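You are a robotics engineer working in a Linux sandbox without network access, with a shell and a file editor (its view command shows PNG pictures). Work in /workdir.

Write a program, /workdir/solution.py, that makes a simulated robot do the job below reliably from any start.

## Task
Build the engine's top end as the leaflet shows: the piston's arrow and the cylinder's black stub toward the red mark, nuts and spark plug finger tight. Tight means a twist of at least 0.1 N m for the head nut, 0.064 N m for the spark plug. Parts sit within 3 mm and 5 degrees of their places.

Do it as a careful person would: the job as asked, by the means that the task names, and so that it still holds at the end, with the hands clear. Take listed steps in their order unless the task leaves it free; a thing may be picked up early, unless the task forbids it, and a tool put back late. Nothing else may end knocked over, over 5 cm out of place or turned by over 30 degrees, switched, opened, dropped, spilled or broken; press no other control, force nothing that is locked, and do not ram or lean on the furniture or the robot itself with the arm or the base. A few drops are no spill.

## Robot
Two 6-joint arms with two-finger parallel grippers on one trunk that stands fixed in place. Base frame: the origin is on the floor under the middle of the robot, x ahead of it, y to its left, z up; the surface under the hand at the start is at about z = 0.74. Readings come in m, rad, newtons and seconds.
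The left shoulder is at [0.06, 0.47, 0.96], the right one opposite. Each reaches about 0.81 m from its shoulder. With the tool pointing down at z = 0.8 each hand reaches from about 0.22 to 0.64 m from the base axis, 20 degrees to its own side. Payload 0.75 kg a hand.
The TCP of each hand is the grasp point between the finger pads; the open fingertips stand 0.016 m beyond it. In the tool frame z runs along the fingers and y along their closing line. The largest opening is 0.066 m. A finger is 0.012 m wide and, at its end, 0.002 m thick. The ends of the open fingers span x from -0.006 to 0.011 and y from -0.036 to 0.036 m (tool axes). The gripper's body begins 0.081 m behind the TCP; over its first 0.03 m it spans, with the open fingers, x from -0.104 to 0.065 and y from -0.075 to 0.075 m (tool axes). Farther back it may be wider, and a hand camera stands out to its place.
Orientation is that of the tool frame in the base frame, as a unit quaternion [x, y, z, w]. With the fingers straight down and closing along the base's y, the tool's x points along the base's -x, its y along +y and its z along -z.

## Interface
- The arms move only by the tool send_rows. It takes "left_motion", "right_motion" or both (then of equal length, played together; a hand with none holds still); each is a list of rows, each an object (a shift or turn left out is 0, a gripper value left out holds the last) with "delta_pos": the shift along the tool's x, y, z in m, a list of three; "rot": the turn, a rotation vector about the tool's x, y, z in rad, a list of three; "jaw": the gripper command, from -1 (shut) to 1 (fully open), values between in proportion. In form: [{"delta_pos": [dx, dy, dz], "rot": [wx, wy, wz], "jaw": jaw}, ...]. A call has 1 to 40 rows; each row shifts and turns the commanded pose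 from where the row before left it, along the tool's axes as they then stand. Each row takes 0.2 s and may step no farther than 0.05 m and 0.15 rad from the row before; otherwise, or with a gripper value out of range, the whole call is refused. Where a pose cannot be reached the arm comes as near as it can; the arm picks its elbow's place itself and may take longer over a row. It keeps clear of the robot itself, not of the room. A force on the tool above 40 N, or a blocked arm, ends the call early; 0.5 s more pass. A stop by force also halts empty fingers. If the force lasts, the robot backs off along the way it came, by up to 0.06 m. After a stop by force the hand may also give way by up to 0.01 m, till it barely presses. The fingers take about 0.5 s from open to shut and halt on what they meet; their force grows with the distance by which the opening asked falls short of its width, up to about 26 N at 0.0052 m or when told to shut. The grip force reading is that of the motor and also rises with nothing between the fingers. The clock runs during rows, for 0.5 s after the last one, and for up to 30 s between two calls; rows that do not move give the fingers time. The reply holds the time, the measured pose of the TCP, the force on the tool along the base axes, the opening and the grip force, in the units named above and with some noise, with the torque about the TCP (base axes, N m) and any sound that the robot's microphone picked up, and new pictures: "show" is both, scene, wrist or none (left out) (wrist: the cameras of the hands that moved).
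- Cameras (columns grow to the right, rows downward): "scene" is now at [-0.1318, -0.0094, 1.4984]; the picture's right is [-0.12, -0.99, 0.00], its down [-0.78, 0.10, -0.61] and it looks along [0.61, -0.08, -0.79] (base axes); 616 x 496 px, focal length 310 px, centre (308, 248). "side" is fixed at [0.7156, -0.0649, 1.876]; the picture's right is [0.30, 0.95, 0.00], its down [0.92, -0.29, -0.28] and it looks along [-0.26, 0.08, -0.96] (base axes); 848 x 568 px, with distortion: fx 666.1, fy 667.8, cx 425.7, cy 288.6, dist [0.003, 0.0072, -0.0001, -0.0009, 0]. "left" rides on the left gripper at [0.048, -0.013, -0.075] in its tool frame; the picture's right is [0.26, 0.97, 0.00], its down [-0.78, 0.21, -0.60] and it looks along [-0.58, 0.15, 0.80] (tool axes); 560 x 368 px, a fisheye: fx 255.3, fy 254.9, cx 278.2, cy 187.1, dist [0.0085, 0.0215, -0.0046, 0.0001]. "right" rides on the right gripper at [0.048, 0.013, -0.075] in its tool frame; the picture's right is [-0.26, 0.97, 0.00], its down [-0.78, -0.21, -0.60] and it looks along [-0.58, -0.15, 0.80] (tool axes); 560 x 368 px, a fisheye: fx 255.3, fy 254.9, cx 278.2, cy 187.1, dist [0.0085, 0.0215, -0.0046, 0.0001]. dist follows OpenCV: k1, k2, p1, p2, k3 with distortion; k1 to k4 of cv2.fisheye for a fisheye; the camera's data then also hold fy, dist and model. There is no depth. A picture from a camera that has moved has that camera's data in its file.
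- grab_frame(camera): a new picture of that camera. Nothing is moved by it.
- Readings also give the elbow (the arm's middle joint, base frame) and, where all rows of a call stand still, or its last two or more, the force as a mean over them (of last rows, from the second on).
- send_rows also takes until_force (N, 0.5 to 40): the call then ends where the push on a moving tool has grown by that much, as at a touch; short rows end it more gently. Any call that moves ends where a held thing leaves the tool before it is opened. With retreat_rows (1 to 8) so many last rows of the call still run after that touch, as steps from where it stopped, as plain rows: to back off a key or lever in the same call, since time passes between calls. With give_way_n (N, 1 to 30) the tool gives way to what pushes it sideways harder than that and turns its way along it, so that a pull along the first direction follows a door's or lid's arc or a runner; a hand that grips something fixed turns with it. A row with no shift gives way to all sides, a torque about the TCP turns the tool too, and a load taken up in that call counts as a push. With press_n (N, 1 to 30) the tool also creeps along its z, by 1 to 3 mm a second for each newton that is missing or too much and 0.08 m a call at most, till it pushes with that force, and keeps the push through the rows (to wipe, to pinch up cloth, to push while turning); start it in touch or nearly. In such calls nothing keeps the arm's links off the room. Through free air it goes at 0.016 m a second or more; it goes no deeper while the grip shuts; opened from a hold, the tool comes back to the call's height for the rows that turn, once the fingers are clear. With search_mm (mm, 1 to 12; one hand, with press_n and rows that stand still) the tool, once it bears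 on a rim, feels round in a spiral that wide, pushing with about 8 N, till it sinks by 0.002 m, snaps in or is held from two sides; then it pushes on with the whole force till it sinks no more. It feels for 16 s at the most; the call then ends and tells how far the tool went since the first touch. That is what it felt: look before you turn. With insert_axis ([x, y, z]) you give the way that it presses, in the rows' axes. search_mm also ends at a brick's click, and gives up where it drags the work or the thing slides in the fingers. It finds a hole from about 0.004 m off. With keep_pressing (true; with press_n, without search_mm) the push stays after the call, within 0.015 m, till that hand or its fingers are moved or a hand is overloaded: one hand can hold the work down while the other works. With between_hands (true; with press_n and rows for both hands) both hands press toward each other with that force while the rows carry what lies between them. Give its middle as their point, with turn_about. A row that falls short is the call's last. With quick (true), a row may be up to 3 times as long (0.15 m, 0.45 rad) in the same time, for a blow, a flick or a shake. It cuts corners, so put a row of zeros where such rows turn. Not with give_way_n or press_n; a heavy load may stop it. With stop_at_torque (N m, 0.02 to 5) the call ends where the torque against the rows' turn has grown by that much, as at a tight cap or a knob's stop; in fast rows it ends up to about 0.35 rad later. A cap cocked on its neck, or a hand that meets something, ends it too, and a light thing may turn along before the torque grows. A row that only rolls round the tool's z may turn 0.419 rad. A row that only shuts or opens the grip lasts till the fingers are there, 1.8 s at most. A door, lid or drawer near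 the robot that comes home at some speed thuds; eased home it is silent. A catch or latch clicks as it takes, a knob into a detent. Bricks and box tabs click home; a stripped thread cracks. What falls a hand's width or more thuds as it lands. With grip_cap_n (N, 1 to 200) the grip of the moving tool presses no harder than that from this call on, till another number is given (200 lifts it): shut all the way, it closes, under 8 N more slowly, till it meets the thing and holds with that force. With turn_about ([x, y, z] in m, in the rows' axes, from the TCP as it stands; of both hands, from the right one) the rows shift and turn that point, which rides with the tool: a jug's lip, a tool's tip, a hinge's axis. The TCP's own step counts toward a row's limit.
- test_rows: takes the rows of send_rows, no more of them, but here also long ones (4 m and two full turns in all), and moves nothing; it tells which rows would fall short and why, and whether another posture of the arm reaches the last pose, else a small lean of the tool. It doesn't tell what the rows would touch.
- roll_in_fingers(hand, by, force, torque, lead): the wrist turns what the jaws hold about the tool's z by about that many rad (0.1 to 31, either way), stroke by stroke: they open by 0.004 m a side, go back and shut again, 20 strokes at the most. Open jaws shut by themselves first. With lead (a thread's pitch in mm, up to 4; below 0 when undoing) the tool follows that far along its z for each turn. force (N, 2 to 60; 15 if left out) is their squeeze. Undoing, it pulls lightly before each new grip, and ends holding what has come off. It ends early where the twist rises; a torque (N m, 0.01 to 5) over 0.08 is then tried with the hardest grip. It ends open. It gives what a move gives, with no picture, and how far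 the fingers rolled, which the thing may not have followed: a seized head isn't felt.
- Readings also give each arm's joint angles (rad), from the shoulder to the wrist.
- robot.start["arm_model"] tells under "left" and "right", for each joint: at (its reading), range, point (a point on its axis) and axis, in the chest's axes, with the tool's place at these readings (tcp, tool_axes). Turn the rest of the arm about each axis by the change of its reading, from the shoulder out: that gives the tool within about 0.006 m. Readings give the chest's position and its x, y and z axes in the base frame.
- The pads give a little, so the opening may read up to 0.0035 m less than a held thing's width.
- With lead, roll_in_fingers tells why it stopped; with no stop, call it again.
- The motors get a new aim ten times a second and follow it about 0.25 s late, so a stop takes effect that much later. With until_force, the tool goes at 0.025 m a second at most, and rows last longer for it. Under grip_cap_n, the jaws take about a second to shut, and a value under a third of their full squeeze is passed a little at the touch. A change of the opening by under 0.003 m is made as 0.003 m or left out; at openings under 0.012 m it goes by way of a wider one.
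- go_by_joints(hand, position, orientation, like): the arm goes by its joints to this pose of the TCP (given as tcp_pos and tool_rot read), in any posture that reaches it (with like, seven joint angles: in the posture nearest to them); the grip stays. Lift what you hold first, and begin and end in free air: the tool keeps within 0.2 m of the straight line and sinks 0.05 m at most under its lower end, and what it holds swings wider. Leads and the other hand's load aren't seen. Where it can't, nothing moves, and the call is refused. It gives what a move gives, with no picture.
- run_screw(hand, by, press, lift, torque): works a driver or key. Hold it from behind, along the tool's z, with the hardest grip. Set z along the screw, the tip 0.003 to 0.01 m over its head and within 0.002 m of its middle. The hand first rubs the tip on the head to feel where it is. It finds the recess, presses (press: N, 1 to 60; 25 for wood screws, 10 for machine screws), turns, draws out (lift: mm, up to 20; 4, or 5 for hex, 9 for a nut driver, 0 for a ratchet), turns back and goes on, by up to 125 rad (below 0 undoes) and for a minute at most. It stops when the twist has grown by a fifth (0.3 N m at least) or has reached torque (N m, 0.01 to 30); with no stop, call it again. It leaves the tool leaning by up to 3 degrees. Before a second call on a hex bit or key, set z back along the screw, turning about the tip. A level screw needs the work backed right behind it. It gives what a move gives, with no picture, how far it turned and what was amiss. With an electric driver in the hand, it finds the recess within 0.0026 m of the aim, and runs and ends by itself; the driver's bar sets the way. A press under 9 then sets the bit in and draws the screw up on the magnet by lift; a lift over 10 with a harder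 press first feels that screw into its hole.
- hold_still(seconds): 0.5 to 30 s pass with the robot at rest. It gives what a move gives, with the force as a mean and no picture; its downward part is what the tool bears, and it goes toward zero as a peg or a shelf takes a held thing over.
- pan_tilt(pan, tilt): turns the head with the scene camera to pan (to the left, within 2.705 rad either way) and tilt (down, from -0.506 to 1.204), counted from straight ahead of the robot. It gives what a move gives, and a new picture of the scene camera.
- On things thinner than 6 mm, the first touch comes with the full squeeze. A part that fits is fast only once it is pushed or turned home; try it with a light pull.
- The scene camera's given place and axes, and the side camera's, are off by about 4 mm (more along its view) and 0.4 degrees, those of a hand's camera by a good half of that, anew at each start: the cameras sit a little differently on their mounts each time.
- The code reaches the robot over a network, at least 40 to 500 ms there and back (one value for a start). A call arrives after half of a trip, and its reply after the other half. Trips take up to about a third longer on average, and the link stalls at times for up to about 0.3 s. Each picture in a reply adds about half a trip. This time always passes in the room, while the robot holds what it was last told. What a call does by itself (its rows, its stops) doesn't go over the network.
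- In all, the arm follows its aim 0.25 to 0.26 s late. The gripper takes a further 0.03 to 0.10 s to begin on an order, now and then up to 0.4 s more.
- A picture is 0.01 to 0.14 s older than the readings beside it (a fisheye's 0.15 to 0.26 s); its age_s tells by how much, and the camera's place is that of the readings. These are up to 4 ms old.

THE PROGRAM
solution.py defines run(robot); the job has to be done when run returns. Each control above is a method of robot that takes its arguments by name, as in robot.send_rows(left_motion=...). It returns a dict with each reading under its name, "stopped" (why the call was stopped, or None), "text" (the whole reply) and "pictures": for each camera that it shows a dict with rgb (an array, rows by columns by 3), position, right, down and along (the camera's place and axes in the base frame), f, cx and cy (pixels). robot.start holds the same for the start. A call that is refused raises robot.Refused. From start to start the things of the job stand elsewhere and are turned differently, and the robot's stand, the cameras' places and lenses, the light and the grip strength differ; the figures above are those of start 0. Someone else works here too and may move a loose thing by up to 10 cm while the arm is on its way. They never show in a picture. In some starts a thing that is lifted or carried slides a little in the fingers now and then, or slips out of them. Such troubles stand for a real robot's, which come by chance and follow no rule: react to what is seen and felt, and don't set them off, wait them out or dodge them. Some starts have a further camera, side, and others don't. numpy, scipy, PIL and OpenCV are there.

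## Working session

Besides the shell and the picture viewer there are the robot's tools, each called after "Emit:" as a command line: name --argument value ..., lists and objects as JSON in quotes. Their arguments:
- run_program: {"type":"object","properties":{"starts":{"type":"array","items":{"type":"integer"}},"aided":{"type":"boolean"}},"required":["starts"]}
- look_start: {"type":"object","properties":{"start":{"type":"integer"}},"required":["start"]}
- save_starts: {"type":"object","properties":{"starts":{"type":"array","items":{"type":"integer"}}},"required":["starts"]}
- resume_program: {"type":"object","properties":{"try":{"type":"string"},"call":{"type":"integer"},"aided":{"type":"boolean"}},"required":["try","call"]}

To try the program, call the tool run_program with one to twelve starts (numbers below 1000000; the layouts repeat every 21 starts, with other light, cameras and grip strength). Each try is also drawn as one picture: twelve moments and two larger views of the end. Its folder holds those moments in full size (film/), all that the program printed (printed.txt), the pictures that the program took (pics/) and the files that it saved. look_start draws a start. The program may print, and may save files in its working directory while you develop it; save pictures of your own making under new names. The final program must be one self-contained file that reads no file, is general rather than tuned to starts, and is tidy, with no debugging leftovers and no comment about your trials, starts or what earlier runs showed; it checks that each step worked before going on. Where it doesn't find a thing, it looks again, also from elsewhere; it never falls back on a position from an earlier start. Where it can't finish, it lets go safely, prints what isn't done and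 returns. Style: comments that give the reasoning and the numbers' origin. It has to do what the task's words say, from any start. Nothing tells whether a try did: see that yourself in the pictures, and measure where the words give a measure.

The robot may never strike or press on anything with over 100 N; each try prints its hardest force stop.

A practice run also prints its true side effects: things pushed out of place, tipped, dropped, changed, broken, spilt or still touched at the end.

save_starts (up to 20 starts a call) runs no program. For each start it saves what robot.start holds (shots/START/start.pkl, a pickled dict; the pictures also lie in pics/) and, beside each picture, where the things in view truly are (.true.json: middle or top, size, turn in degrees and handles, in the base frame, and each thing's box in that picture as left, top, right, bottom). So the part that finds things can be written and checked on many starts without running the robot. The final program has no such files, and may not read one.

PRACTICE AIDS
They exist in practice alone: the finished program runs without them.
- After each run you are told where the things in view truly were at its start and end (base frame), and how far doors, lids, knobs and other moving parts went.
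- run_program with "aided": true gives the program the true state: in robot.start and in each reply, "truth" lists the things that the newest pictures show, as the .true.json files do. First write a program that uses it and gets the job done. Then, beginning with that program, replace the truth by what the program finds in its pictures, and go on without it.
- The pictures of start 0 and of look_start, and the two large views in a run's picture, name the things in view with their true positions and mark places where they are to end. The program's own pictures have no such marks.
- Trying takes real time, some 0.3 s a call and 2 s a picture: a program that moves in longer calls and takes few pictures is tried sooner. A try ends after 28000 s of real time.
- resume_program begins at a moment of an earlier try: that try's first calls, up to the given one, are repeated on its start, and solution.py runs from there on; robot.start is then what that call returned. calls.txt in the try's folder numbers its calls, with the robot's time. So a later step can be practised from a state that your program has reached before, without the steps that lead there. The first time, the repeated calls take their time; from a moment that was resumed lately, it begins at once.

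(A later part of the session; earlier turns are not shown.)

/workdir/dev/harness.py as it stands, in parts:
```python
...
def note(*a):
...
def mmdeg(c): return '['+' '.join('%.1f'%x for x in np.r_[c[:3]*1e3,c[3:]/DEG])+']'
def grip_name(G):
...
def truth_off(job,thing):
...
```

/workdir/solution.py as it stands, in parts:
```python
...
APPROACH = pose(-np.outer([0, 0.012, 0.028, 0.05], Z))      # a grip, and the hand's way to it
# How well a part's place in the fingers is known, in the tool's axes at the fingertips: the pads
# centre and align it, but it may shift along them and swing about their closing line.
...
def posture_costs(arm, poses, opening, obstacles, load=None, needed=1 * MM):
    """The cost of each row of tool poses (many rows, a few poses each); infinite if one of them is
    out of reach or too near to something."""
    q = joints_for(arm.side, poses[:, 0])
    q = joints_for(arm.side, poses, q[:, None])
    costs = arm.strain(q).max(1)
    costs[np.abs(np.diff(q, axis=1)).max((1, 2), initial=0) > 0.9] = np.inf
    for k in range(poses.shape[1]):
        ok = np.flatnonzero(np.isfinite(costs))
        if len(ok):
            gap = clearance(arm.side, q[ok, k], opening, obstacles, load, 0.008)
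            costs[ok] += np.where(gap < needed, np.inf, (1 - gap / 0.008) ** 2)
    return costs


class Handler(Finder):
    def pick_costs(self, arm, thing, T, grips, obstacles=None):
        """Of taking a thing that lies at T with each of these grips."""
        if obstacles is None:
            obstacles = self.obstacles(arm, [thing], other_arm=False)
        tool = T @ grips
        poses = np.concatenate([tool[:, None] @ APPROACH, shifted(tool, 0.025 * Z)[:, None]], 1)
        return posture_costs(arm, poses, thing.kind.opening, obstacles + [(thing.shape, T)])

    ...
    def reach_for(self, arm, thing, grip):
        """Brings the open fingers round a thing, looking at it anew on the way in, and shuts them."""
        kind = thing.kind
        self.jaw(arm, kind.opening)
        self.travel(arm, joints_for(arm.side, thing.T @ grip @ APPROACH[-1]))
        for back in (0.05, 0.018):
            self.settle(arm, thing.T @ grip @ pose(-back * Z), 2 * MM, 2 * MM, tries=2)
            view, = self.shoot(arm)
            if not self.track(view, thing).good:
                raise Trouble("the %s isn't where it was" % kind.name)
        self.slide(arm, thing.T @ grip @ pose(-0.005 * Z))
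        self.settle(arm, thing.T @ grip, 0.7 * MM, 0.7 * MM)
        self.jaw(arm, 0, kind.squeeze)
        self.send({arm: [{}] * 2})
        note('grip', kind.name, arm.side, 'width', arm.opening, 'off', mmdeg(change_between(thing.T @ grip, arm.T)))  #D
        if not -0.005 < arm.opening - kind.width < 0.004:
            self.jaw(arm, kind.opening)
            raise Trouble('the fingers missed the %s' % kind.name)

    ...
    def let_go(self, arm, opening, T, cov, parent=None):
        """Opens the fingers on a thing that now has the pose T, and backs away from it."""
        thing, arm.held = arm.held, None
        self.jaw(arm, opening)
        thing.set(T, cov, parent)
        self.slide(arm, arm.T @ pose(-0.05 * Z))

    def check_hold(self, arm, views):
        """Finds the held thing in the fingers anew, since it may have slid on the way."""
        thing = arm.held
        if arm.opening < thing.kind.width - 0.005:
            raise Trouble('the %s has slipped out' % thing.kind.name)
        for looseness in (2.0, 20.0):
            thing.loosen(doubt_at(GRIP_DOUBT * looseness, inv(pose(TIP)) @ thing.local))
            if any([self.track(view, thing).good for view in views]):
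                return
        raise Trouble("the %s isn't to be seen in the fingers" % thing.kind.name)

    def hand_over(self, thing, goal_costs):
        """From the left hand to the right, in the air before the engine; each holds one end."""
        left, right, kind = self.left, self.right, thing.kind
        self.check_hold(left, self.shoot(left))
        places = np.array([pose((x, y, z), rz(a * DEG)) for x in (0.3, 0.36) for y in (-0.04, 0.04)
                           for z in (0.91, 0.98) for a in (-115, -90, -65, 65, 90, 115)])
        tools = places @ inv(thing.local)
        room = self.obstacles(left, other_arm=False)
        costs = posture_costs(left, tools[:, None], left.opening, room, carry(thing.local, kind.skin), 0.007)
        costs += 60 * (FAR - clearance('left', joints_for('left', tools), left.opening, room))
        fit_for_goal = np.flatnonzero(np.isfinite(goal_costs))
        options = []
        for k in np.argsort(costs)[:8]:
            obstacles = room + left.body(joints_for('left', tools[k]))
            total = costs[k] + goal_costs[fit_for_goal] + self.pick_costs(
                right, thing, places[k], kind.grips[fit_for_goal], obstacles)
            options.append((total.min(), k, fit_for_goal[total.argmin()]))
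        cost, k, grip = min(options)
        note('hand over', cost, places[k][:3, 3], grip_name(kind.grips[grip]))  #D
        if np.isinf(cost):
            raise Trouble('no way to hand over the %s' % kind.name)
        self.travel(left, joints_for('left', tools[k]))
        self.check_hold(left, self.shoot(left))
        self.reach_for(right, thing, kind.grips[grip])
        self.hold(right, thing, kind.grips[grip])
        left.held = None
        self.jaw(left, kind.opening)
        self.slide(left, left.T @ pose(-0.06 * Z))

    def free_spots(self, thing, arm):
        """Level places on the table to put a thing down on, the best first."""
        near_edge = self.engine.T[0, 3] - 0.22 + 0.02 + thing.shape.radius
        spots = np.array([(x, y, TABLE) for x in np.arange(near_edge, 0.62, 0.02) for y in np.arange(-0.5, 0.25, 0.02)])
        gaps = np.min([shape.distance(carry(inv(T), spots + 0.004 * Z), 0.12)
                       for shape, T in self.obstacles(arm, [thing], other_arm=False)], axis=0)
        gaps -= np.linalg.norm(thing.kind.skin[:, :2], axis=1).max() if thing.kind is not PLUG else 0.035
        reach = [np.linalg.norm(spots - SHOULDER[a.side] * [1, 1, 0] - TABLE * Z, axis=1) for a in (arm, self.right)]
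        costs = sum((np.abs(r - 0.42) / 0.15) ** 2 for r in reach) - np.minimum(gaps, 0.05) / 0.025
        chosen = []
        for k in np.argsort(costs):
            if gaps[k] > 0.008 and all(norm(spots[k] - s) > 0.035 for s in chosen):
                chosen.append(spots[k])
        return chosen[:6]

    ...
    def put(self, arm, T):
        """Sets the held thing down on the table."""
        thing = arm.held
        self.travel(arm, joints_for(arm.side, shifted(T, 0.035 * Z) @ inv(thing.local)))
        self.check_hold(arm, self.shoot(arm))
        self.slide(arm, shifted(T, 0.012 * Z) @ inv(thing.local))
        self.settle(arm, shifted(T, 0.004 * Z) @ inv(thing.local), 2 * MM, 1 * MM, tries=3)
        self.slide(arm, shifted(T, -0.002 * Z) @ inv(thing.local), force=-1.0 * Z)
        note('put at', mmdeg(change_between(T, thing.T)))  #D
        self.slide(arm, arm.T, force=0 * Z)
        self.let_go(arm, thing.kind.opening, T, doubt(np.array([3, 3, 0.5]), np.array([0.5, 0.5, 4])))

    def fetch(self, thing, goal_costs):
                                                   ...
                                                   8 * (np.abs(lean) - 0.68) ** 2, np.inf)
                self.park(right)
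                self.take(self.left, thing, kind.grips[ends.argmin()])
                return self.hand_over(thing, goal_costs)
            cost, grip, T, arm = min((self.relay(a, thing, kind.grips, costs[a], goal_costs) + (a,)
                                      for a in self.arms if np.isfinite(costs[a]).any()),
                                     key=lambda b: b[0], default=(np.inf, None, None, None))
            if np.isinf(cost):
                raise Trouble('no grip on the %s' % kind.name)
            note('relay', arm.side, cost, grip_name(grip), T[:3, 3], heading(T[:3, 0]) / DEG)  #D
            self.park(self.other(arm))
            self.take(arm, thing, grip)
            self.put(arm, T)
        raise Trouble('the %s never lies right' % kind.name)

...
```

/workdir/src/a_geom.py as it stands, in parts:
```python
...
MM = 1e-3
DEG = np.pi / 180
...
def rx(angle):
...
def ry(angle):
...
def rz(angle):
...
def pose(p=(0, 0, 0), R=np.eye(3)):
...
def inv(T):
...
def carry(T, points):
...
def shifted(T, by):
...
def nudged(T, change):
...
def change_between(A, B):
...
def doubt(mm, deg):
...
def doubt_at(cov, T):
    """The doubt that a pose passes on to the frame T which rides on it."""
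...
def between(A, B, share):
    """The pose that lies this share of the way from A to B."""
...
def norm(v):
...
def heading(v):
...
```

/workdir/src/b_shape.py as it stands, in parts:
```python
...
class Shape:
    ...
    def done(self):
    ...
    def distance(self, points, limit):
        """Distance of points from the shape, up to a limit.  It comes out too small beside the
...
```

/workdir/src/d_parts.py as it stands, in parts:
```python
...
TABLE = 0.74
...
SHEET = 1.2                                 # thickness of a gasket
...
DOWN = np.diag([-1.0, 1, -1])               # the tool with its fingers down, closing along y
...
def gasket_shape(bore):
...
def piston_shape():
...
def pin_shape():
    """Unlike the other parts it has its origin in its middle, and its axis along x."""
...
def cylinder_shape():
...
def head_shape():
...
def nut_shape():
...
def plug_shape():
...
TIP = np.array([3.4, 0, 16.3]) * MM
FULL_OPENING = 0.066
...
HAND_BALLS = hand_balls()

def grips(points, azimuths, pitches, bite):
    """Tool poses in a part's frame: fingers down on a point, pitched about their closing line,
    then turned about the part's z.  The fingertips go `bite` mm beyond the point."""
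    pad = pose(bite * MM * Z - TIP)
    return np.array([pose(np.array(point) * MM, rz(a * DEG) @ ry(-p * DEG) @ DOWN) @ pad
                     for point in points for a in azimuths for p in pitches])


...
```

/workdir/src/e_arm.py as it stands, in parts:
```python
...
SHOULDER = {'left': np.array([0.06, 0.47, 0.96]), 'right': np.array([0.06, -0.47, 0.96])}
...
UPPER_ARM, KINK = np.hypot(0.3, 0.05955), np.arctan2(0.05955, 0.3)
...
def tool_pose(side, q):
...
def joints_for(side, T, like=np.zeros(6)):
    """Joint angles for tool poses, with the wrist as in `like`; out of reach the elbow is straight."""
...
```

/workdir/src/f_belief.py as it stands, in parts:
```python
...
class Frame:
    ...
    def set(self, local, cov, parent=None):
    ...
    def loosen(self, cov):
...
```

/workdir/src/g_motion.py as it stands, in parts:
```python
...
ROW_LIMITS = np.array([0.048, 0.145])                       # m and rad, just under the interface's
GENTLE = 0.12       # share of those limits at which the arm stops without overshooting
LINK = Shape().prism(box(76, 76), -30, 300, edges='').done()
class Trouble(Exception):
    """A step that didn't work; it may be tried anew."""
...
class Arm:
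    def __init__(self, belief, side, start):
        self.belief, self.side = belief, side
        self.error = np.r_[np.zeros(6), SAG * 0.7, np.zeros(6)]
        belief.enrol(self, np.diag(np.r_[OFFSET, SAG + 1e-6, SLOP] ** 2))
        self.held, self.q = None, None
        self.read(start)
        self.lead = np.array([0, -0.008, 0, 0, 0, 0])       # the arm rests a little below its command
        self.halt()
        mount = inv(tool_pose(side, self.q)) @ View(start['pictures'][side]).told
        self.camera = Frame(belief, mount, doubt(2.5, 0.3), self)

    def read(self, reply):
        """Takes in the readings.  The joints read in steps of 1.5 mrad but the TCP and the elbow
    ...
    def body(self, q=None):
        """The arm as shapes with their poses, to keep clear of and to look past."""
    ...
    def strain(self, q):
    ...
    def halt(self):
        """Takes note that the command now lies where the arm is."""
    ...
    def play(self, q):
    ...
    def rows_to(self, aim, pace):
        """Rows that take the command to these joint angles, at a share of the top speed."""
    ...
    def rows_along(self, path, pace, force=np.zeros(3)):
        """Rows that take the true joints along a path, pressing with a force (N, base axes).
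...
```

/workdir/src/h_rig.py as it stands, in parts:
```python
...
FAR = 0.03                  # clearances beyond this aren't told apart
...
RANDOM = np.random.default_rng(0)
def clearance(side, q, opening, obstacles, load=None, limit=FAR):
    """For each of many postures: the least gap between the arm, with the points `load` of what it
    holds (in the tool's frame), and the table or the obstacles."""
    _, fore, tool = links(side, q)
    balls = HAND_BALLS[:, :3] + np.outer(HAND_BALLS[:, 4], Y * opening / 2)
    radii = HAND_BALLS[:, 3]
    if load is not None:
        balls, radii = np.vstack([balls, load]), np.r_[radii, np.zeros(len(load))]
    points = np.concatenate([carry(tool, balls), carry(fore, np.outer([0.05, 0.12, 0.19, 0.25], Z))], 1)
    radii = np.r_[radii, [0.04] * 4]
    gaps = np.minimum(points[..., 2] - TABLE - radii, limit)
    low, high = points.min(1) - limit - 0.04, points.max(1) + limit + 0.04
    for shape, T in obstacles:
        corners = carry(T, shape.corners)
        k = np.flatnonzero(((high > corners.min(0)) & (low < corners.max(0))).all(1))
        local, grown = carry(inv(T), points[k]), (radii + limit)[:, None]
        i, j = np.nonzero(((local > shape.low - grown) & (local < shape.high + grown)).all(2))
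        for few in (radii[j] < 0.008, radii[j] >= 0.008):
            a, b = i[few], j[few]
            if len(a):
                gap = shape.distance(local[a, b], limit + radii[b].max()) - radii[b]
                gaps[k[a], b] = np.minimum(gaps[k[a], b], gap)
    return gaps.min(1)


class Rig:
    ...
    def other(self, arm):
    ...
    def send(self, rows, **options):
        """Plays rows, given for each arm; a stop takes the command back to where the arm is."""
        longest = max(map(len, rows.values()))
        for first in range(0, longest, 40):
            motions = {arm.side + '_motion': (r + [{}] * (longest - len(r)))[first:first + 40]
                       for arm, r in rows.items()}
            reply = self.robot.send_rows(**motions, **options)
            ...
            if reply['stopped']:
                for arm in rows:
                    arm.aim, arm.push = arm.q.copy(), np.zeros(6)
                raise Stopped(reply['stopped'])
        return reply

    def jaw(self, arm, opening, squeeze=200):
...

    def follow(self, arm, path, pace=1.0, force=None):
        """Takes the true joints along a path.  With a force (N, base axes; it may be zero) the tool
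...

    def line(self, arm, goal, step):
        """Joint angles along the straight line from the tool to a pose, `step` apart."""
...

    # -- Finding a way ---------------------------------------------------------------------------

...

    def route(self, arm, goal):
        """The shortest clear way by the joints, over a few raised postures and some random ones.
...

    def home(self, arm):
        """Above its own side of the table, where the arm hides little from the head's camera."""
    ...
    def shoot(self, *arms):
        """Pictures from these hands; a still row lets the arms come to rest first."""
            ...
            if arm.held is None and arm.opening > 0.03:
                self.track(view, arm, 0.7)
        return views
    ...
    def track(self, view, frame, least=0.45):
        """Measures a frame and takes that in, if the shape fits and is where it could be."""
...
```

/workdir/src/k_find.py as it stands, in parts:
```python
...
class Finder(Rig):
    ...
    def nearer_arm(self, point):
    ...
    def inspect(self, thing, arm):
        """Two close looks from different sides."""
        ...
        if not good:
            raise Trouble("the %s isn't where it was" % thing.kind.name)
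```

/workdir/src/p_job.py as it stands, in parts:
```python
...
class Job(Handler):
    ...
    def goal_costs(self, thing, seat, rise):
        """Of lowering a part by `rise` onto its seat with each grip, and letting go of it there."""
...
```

```bash
cd /workdir; python - <<'E'
p='src/g_motion.py'; s=open(p).read()
s=s.replace("GENTLE = 0.12 ","GENTLE = 0.08 ")
s=s.replace("        self.held, self.q = None, None\n","        self.held, self.width, self.q = None, 0.0, None\n")
open(p,'w').write(s)

p='src/h_rig.py'; s=open(p).read()
s=s.replace('''    balls = HAND_BALLS[:, :3] + np.outer(HAND_BALLS[:, 4], Y * opening / 2)
    radii = HAND_BALLS[:, 3]
    if load is not None:
        balls, radii = np.vstack([balls, load]), np.r_[radii, np.zeros(len(load))]
    points = np.concatenate([carry(tool, balls), carry(fore, np.outer([0.05, 0.12, 0.19, 0.25], Z))], 1)
    radii = np.r_[radii, [0.04] * 4]
''','''    load = np.zeros((0, 3)) if load is None else load
    hand = HAND_BALLS[:, :3] + np.multiply.outer(opening / 2, np.outer(HAND_BALLS[:, 4], Y))
    points = np.concatenate([carry(tool, hand), carry(tool, load),
                             carry(fore, np.outer([0.05, 0.12, 0.19, 0.25], Z))], 1)
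    radii = np.r_[HAND_BALLS[:, 3], np.zeros(len(load)), [0.04] * 4]
''')
s=s.replace('''                for arm in rows:
                    arm.aim, arm.push = arm.q.copy(), np.zeros(6)
''','''                for arm in rows:
                    arm.halt()
''')
a=s.index("    def follow("); b=s.index("    # -- Finding a way")
s=s[:a]+'''    def line(self, arm, goal):
        """Joint angles along the straight line to a pose, from where the tool is meant to be."""
        start = tool_pose(arm.side, arm.meant)
        change = change_between(start, goal)
        count = int(max(norm(change[:3]), norm(change[3:]) * 0.15) / 0.0075) + 1
        path = [arm.meant]
        for share in np.arange(1, count + 1) / count:
            path.append(joints_for(arm.side, between(start, goal, share), path[-1]))
        if np.abs(np.diff(path, axis=0)).max() > 0.6 or path[-1][2] < KINK + 0.1:
            raise Trouble('the line is out of reach')
        return path[1:]

    def slide(self, arm, goal, force=np.zeros(3), pace=GENTLE):
        self.send({arm: arm.rows_along(self.line(arm, goal), pace, force) + [{}]})

    def relax(self, arm):
        """Sets the command where the arm is, so that it won't spring when the fingers open."""
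        arm.meant, arm.way = arm.true_q, np.zeros(6)
        self.send({arm: arm.rows_to(arm.q + arm.lead, 2 * GENTLE)})

    def settle(self, arm, goal, toward, within=0.6 * MM, point=TIP, tries=5):
        """Brings a point of the tool to its goal in free air, ready to go on `toward` a direction.

        Each joint takes a short run-up the way that it will go on, so its play is always taken up
        alike; what is left of the miss then tells by how much the command has to lead.
        """
        path = self.line(arm, shifted(goal, -0.005 * toward))
        q = joints_for(arm.side, goal, path[-1])
        way = np.where(joints_for(arm.side, shifted(goal, 0.004 * toward), q) > q, 1, -1)
        rows = arm.rows_along(path[:-1], 2 * GENTLE) if len(path) > 1 else []
        for gain in [1.0] + [0.7] * (tries - 1):
            rows += arm.rows_along([q - way * (0.003 + 0.3 * arm.play(q)), q], GENTLE)
            self.send({arm: rows + [{}] * 2})
            rows = []
            arm.lead = np.clip(arm.lead + gain * (q - arm.true_q), -0.045, 0.045)
            miss = carry(goal, point) - carry(arm.T, point)
            if norm(miss - 0.6 * toward * (miss @ toward)) < within:
                return True
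        return False

'''+s[b:]
a=s.index("    def route("); b=s.index("    def home(")
s=s[:a]+'''    def waypoints(self, arm, ends, extra):
        """Postures drawn back and raised from both ends of a way, and random ones about those."""
        lifts = [(back, up) for back in (0, 0.05, 0.11) for up in (0, 0.05, 0.12)][1:]
        nodes = [joints_for(arm.side, shifted(tool_pose(arm.side, q), up * Z) @ pose(-back * Z), q)
                 for q in ends for back, up in lifts]
        nodes += [q + lift * np.array([0, -1, bend, 0, 1 - bend, 0])
                  for q in ends for lift in (0.12, 0.3, 0.55) for bend in (0.0, 1.0)]
        nodes = np.array(nodes + [self.home(arm)])
        a, b = nodes[RANDOM.integers(len(nodes), size=(2, extra))]
        nodes = np.vstack([nodes, a + (b - a) * RANDOM.random((extra, 6)) ** 2
                           + RANDOM.normal(0, 0.12, (extra, 6))])
        nodes = nodes[np.isfinite(arm.strain(nodes))]
        return nodes[self.gaps(arm, nodes) > 0.01]

    def route(self, arm, goal):
        """The shortest clear way by the joints.  It keeps 25 mm clear, or less if it must; near its
        ends the gap need only grow as the way goes on."""
        ends = np.array([arm.true_q, goal])
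        end_gaps, end_places = self.gaps(arm, ends), tool_pose(arm.side, ends)[:, :3, 3]
        for margin, extra in ((0.025, 40), (0.016, 120), (0.01, 250)):
            nodes = np.vstack([ends, self.waypoints(arm, ends, extra)])
            lengths = np.linalg.norm((nodes[:, None] - nodes) * [0.5, 0.5, 0.4, 0.15, 0.2, 0.1], axis=2)
            costs, checked = lengths + 0.03, set()
            while len(checked) < 3 * extra:
                before = dijkstra(costs, indices=1, return_predecessors=True)[1]
                if before[0] < 0:
                    break
                way = [0]
                while way[-1] != 1:
                    way.append(before[way[-1]])
                new = [edge for edge in zip(way, way[1:]) if edge not in checked]
                if not new:
                    return nodes[way[1:]]
                for a, b in new:
                    checked.add((a, b))
                    q = np.linspace(nodes[a], nodes[b], int(lengths[a, b] / 0.012) + 2)
                    gone = np.linalg.norm(tool_pose(arm.side, q)[:, None, :3, 3] - end_places, axis=2)
                    needed = np.minimum((end_gaps - 0.001 + 8 * margin * gone).min(1), margin)
                    if (self.gaps(arm, q) < needed).any():
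                        costs[a, b] = costs[b, a] = np.inf
                        break
            note('route fails at', margin, arm.side, ends, end_gaps)  #D
        raise Trouble('no clear way for the %s arm' % arm.side)

    def travel(self, arm, goal):
        """Goes to joint angles; a still row at each corner keeps the arm from cutting it."""
        rows = []
        for q in self.route(arm, goal):
            rows += arm.rows_along([q], 1.0 if arm.held is None else 0.7) + [{}]
        self.send({arm: rows})

'''+s[b:]
s=s.replace("self.track(view, arm, 0.7)","self.track(view, arm, 0.55)")
open(p,'w').write(s)

p='src/d_parts.py'; s=open(p).read()
a=s.index("def grips(")
s=s[:a]+'''def grips(points, azimuths, pitches, bite, width, cost=0.0):
    """Grips in a part's frame: fingers down on a point, pitched about their closing line, then
    turned about the part's z.  The fingertips go `bite` mm beyond the point."""
    pad = pose(bite * MM * Z - TIP)
    return [(pose(np.array(point) * MM, rz(a * DEG) @ ry(-p * DEG) @ DOWN) @ pad, width * MM, cost)
            for point in points for a in azimuths for p in pitches]


class Kind:
    """What is known of a kind of part: its shape, the turns that leave it the same, the force in N
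    to hold it with, and its grips (tool pose, width between the fingers, and how poor it is)."""

    def __init__(self, name, shape, turns, squeeze, *grips):
        self.name, self.shape, self.turns, self.squeeze = name, shape, pose(R=turns), squeeze
        self.grips, self.widths, self.costs = map(np.array, zip(*sum(grips, [])))
        self.openings = np.minimum(self.widths + 0.014, FULL_OPENING)
        points = np.vstack([shape.corners, shape.point])
        self.skin = points[np.unique(np.rint(points / 0.012), axis=0, return_index=True)[1]]


def folds(count):
    return rz(np.arange(count) * 2 * np.pi / count)


PITCHES, ALL_PITCHES = range(-35, 56, 5), range(-130, 131, 10)
SHEET_GRIPS = [grips([(x, 0, SHEET / 2)], (0, 180), PITCHES, 4, 58, (x / 20) ** 2) for x in (-24, -12, 0, 12, 24)]
BASE_GASKET = Kind('base gasket', gasket_shape(37.8), folds(2), 10, *SHEET_GRIPS)
HEAD_GASKET = Kind('head gasket', gasket_shape(36.5), folds(2), 10, *SHEET_GRIPS)
PISTON = Kind('piston', piston_shape(), folds(1), 200, grips([(0, 0, 25)], range(0, 360, 10), PITCHES, 5, 35.4))
PIN = Kind('pin', pin_shape(), np.vstack(folds(2)[:, None] @ rx(np.arange(0, 360, 15) * DEG)), 200,
           grips([(-10.5, 0, 0), (10.5, 0, 0)], (0, 180), PITCHES, 3, 10))
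CYLINDER = Kind('cylinder', cylinder_shape(), folds(1), 200,
                grips([(0, 0, 45)], (0, 180), PITCHES, 10, 58),
                grips([(-28.9, 0, 47), (28.9, 0, 47)], (90, 270), PITCHES, 4, 22.2, 3.0))
HEAD = Kind('head', head_shape(), folds(2), 200,
            *(grips([(x, 0, 9)], (0, 180), PITCHES, 3, 58, (x / 10) ** 2) for x in (-10, 0, 10)),
            grips([(0, 0, 19.5)], (-40, -25, 25, 40, 140, 155, 205, 220), PITCHES, 0, 22.2, 3.0))
NUT = Kind('nut', nut_shape(), folds(6), 200,
           grips([(0, 0, 11)], range(0, 360, 60), ALL_PITCHES, 2, 13),
           grips([(0, 0, 10)], range(30, 360, 60), ALL_PITCHES, 2, 15, 2.0))
PLUG = Kind('plug', plug_shape(), folds(6), 200,
            grips([(0, 0, 22)], range(0, 360, 60), ALL_PITCHES, 2.5, 16),
            grips([(0, 0, 22)], range(30, 360, 60), ALL_PITCHES, 2.5, 18.5, 2.0))
'''
open(p,'w').write(s)
E
cat > src/m_handle.py <<'E'

# ----------------------------------------------------------------------------------------------
# Handling: choosing a grip, taking, putting down and handing over.  A grip is named by its number
# in the part's kind, and each way of doing something has a cost, infinite if it can't be done.
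# ----------------------------------------------------------------------------------------------

APPROACH = pose(-np.outer([0, 0.012, 0.028, 0.05], Z))      # a grip, and the hand's way to it
# How well a part's place in the fingers is known, in the tool's axes at the fingertips: the pads
# centre and align it, but it may shift along them and swing about their closing line.
GRIP_DOUBT = doubt(np.array([1.0, 0.4, 1.0]), np.array([1.2, 3.0, 1.2]))
PAD_GIVE = 0.8 * MM     # by so much the opening reads less than the width of what is held


def posture_costs(arm, poses, opening, obstacles, load=None, needed=1 * MM):
    """The cost of each row of tool poses (many rows, a few poses each); infinite if one of them is
    out of reach or too near to something."""
    q = joints_for(arm.side, poses[:, 0])
    q = joints_for(arm.side, poses, q[:, None])
    costs = arm.strain(q).max(1)
    costs[np.abs(np.diff(q, axis=1)).max((1, 2), initial=0) > 0.9] = np.inf
    opening = np.broadcast_to(opening, len(poses))
    for k in range(poses.shape[1]):
        ok = np.flatnonzero(np.isfinite(costs))
        if len(ok):
            gap = clearance(arm.side, q[ok, k], opening[ok], obstacles, load, 0.008)
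            costs[ok] += np.where(gap < needed, np.inf, (1 - gap / 0.008) ** 2)
    return costs


def cheapest(costs, count):
    return np.argsort(costs)[:min(np.isfinite(costs).sum(), count)]


class Handler(Finder):
    def pick_costs(self, arm, thing, T, grips=slice(None), obstacles=None):
        """Of taking a thing that lies at T with each of these grips."""
        if obstacles is None:
            obstacles = self.obstacles(arm, [thing], other_arm=False)
        kind = thing.kind
        tool = T @ kind.grips[grips]
        poses = np.concatenate([tool[:, None] @ APPROACH, shifted(tool, 0.025 * Z)[:, None]], 1)
        return kind.costs[grips] + posture_costs(arm, poses, kind.openings[grips], obstacles + [(thing.shape, T)])

    def reach_for(self, arm, thing, k):
        """Brings the open fingers round a thing, looking at it anew on the way in, and shuts them."""
        kind, grip = thing.kind, thing.kind.grips[k]
        self.jaw(arm, kind.openings[k])
        self.travel(arm, joints_for(arm.side, thing.T @ grip @ APPROACH[-1]))
        toward = (thing.T @ grip)[:3, 2]
        for back, within in ((0.04, 4 * MM), (0.016, 1 * MM)):
            self.settle(arm, thing.T @ grip @ pose(-back * Z), toward, within, tries=3)
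            view, = self.shoot(arm)
            if not self.track(view, thing).good:
                raise Trouble("the %s isn't where it was" % kind.name)
        if norm(change_between(thing.T @ grip @ pose(-back * Z), arm.T)[:2]) > 1.2 * MM:
            self.settle(arm, thing.T @ grip @ pose(-back * Z), toward, 0.8 * MM, tries=3)
        self.slide(arm, thing.T @ grip)
        off = mmdeg(change_between(thing.T @ grip, arm.T))  #D
        self.jaw(arm, 0, kind.squeeze)
        self.send({arm: [{}] * 2})
        note('grip', kind.name, arm.side, grip_name(grip), 'width', arm.opening, 'off', off, mmdeg(change_between(thing.T @ grip, arm.T)))  #D
        if not -0.0045 < arm.opening - kind.widths[k] < 0.003:
            self.jaw(arm, kind.openings[k])
            self.slide(arm, arm.T @ APPROACH[-1], pace=3 * GENTLE)
            raise Trouble('the fingers missed the %s' % kind.name)
        # The fingers have centred and aligned it.
        pad = pose(TIP)
        off = change_between(grip @ pad, inv(thing.T) @ arm.T @ pad) * [1, 0, 1, 0, 1, 0]
        local = pad @ inv(nudged(grip @ pad, off))
        thing.set(local, doubt_at(GRIP_DOUBT, inv(pad) @ local), arm)
        arm.held, arm.width = thing, kind.widths[k]

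    def take(self, arm, thing, k):
        self.reach_for(arm, thing, k)
        lifted = shifted(arm.T, 0.02 * Z)
        self.slide(arm, lifted, pace=2 * GENTLE)
        self.slide(arm, shifted(lifted, 0.012 * Z) @ pose(-0.025 * Z), pace=3 * GENTLE)

    def let_go(self, arm, T, cov, parent=None, room=0.008):
        """Opens the fingers on a thing that now has the pose T, and backs away from it."""
        thing, arm.held = arm.held, None
        self.relax(arm)
        self.jaw(arm, arm.width + room, thing.kind.squeeze)
        thing.set(T, cov, parent)
        self.slide(arm, arm.T @ APPROACH[-1], pace=2 * GENTLE)

    def check_hold(self, arm, views):
        """Finds the held thing in the fingers anew, since it may have slid on the way."""
        thing = arm.held
        if arm.opening < arm.width - 0.005:
            raise Trouble('the %s has slipped out' % thing.kind.name)
        if thing.kind in (NUT, PLUG):
            # Held over its corners, a hexagon may roll onto its flats.
            flats = thing.kind.widths.min()
            if arm.width > flats and arm.opening + PAD_GIVE < (arm.width + flats) / 2:
                thing.local, arm.width = thing.local @ pose(R=rz(30 * DEG)), flats
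        for looseness in (2.0, 20.0):
            thing.loosen(doubt_at(GRIP_DOUBT * looseness, inv(pose(TIP)) @ thing.local))
            if any([self.track(view, thing).good for view in views]):
                return
        raise Trouble("the %s isn't to be seen in the fingers" % thing.kind.name)

    def hand_over(self, thing, goal_costs):
        """From the left hand to the right, in the air before the engine; each holds one end."""
        left, right, kind = self.left, self.right, thing.kind
        self.check_hold(left, self.shoot(left))
        places = np.array([pose((x, y, z), rz(a * DEG)) for x in (0.3, 0.36) for y in (-0.04, 0.04)
                           for z in (0.91, 0.98) for a in (-115, -90, -65, 65, 90, 115)])
        tools = places @ inv(thing.local)
        room = self.obstacles(left, other_arm=False)
        costs = posture_costs(left, tools[:, None], left.opening, room, carry(thing.local, kind.skin), 0.007)
        costs += 60 * (FAR - clearance('left', joints_for('left', tools), left.opening, room))
        wanted, options = cheapest(goal_costs, 200), [(np.inf, 0, 0)]
        for k in cheapest(costs, 8):
            obstacles = room + left.body(joints_for('left', tools[k]))
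            total = costs[k] + goal_costs[wanted] + self.pick_costs(right, thing, places[k], wanted, obstacles)
            options.append((total.min(), k, wanted[total.argmin()]))
        cost, k, grip = min(options)
        note('hand over', cost, places[k][:3, 3], grip_name(kind.grips[grip]))  #D
        if np.isinf(cost):
            raise Trouble('no way to hand over the %s' % kind.name)
        self.travel(left, joints_for('left', tools[k]))
        self.check_hold(left, self.shoot(left))
        self.reach_for(right, thing, grip)
        left.held = None
        self.jaw(left, FULL_OPENING)
        self.slide(left, left.T @ pose(-0.06 * Z), pace=3 * GENTLE)

    def free_spots(self, thing, arms):
        """Level places on the table to put a thing down on, the best first."""
        near_edge = self.engine.T[0, 3] - 0.22 + 0.02 + thing.shape.radius
        spots = np.array([(x, y, TABLE) for x in np.arange(near_edge, 0.62, 0.02) for y in np.arange(-0.5, 0.25, 0.02)])
        gaps = np.min([shape.distance(carry(inv(T), spots + 0.004 * Z), 0.12)
                       for shape, T in self.obstacles(self.right, [thing], other_arm=False)], axis=0)
        gaps -= thing.shape.radius
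        reach = [np.linalg.norm(spots[:, :2] - SHOULDER[a.side][:2], axis=1) for a in arms]
        costs = sum((np.abs(r - 0.42) / 0.15) ** 2 for r in reach) - np.minimum(gaps, 0.05) / 0.025
        chosen = []
        for k in np.argsort(costs):
            if gaps[k] > 0.002 and all(norm(spots[k] - s) > 0.035 for s in chosen):
                chosen.append(spots[k])
        return chosen[:6]

    def relay(self, arm, thing, costs, taker, goal_costs):
        """The best grip to move a thing with, and where to, so that the hand `taker` can then take
        it as the goal asks: (cost, grip, pose)."""
        best, few, wanted = (np.inf, None, None), cheapest(costs, 60), cheapest(goal_costs, 60)
        rest = np.eye(4)
        if thing.kind is PLUG:
            rest = pose(R=thing.T[:3, :3]) @ pose(-thing.shape.middle)
            rest = shifted(rest, -carry(rest, thing.shape.corners)[:, 2].min() * Z)
        for rank, spot in enumerate(self.free_spots(thing, (arm, taker))):
            for yaw in np.arange(0, 360, 15) * DEG:
                T = pose(spot, rz(yaw)) @ rest
                after = (self.pick_costs(taker, thing, T, wanted) + goal_costs[wanted]).min()
                if after + 0.3 * rank < best[0]:
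                    total = after + 0.3 * rank + costs[few] + self.pick_costs(arm, thing, T, few)
                    best = min(best, (total.min(), few[total.argmin()], T), key=lambda b: b[0])
            if np.isfinite(best[0]) and rank >= 1:
                break
        return best

    def put(self, arm, T):
        """Sets the held thing down on the table."""
        thing = arm.held
        self.travel(arm, joints_for(arm.side, shifted(T, 0.035 * Z) @ inv(thing.local)))
        self.check_hold(arm, self.shoot(arm))
        self.settle(arm, shifted(T, 0.016 * Z) @ inv(thing.local), -Z, 2 * MM, tries=3)
        self.slide(arm, shifted(T, -0.003 * Z) @ inv(thing.local))
        note('put at', mmdeg(change_between(T, thing.T)))  #D
        self.let_go(arm, T, doubt(np.array([3, 3, 1]), np.array([1, 1, 4])))

    def fetch(self, thing, taker, goal_costs):
        """Gets a thing into the hand `taker` with a grip that suits the goal."""
        kind, helper = thing.kind, self.other(taker)
        if np.isinf(goal_costs).all():
            raise Trouble('no grip brings the %s to its place' % kind.name)
        for _ in range(4):
            arm = self.nearer_arm(thing.middle)
            self.park(self.other(arm))
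            self.inspect(thing, arm)
            costs = {a: self.pick_costs(a, thing, thing.T) for a in self.arms}
            direct = costs[taker] + goal_costs
            note('fetch', kind.name, 'direct', direct.min(), [float(c.min()) for c in costs.values()], truth_off(self, thing))  #D
            if direct.min() < 9:
                self.park(helper)
                return self.take(taker, thing, direct.argmin())
            if kind in (BASE_GASKET, HEAD_GASKET):
                # A gasket can't be taken up from the bare table, so it is handed over by one end.
                at, lean = kind.grips[:, 0, :] @ np.r_[TIP, 1], -kind.grips[:, 0, 2]
                ends = costs[helper] + np.where((at * lean > 0) & (np.abs(at) > 0.6 * np.abs(at).max()),
                                                8 * (np.abs(lean) - 0.68) ** 2, np.inf)
                self.park(taker)
                self.take(helper, thing, ends.argmin())
                return self.hand_over(thing, goal_costs)
            cost, grip, T, arm = min((self.relay(a, thing, costs[a], taker, goal_costs) + (a,)
                                      for a in self.arms if np.isfinite(costs[a]).any()),
                                     key=lambda b: b[0], default=(np.inf, None, None, None))
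            if np.isfinite(direct.min()) and cost > direct.min() - 3:
                self.park(helper)
                return self.take(taker, thing, direct.argmin())
            if np.isinf(cost):
                raise Trouble('no grip on the %s' % kind.name)
            note('relay', arm.side, cost, grip_name(kind.grips[grip]), T[:3, 3], heading(T[:3, 0]) / DEG)  #D
            self.park(self.other(arm))
            self.take(arm, thing, grip)
            self.put(arm, T)
        raise Trouble('the %s never lies right' % kind.name)

    def park(self, arm):
        if norm(arm.true_q - self.home(arm)) > 0.1:
            self.travel(arm, self.home(arm))
E
```

```text
(no output)
```

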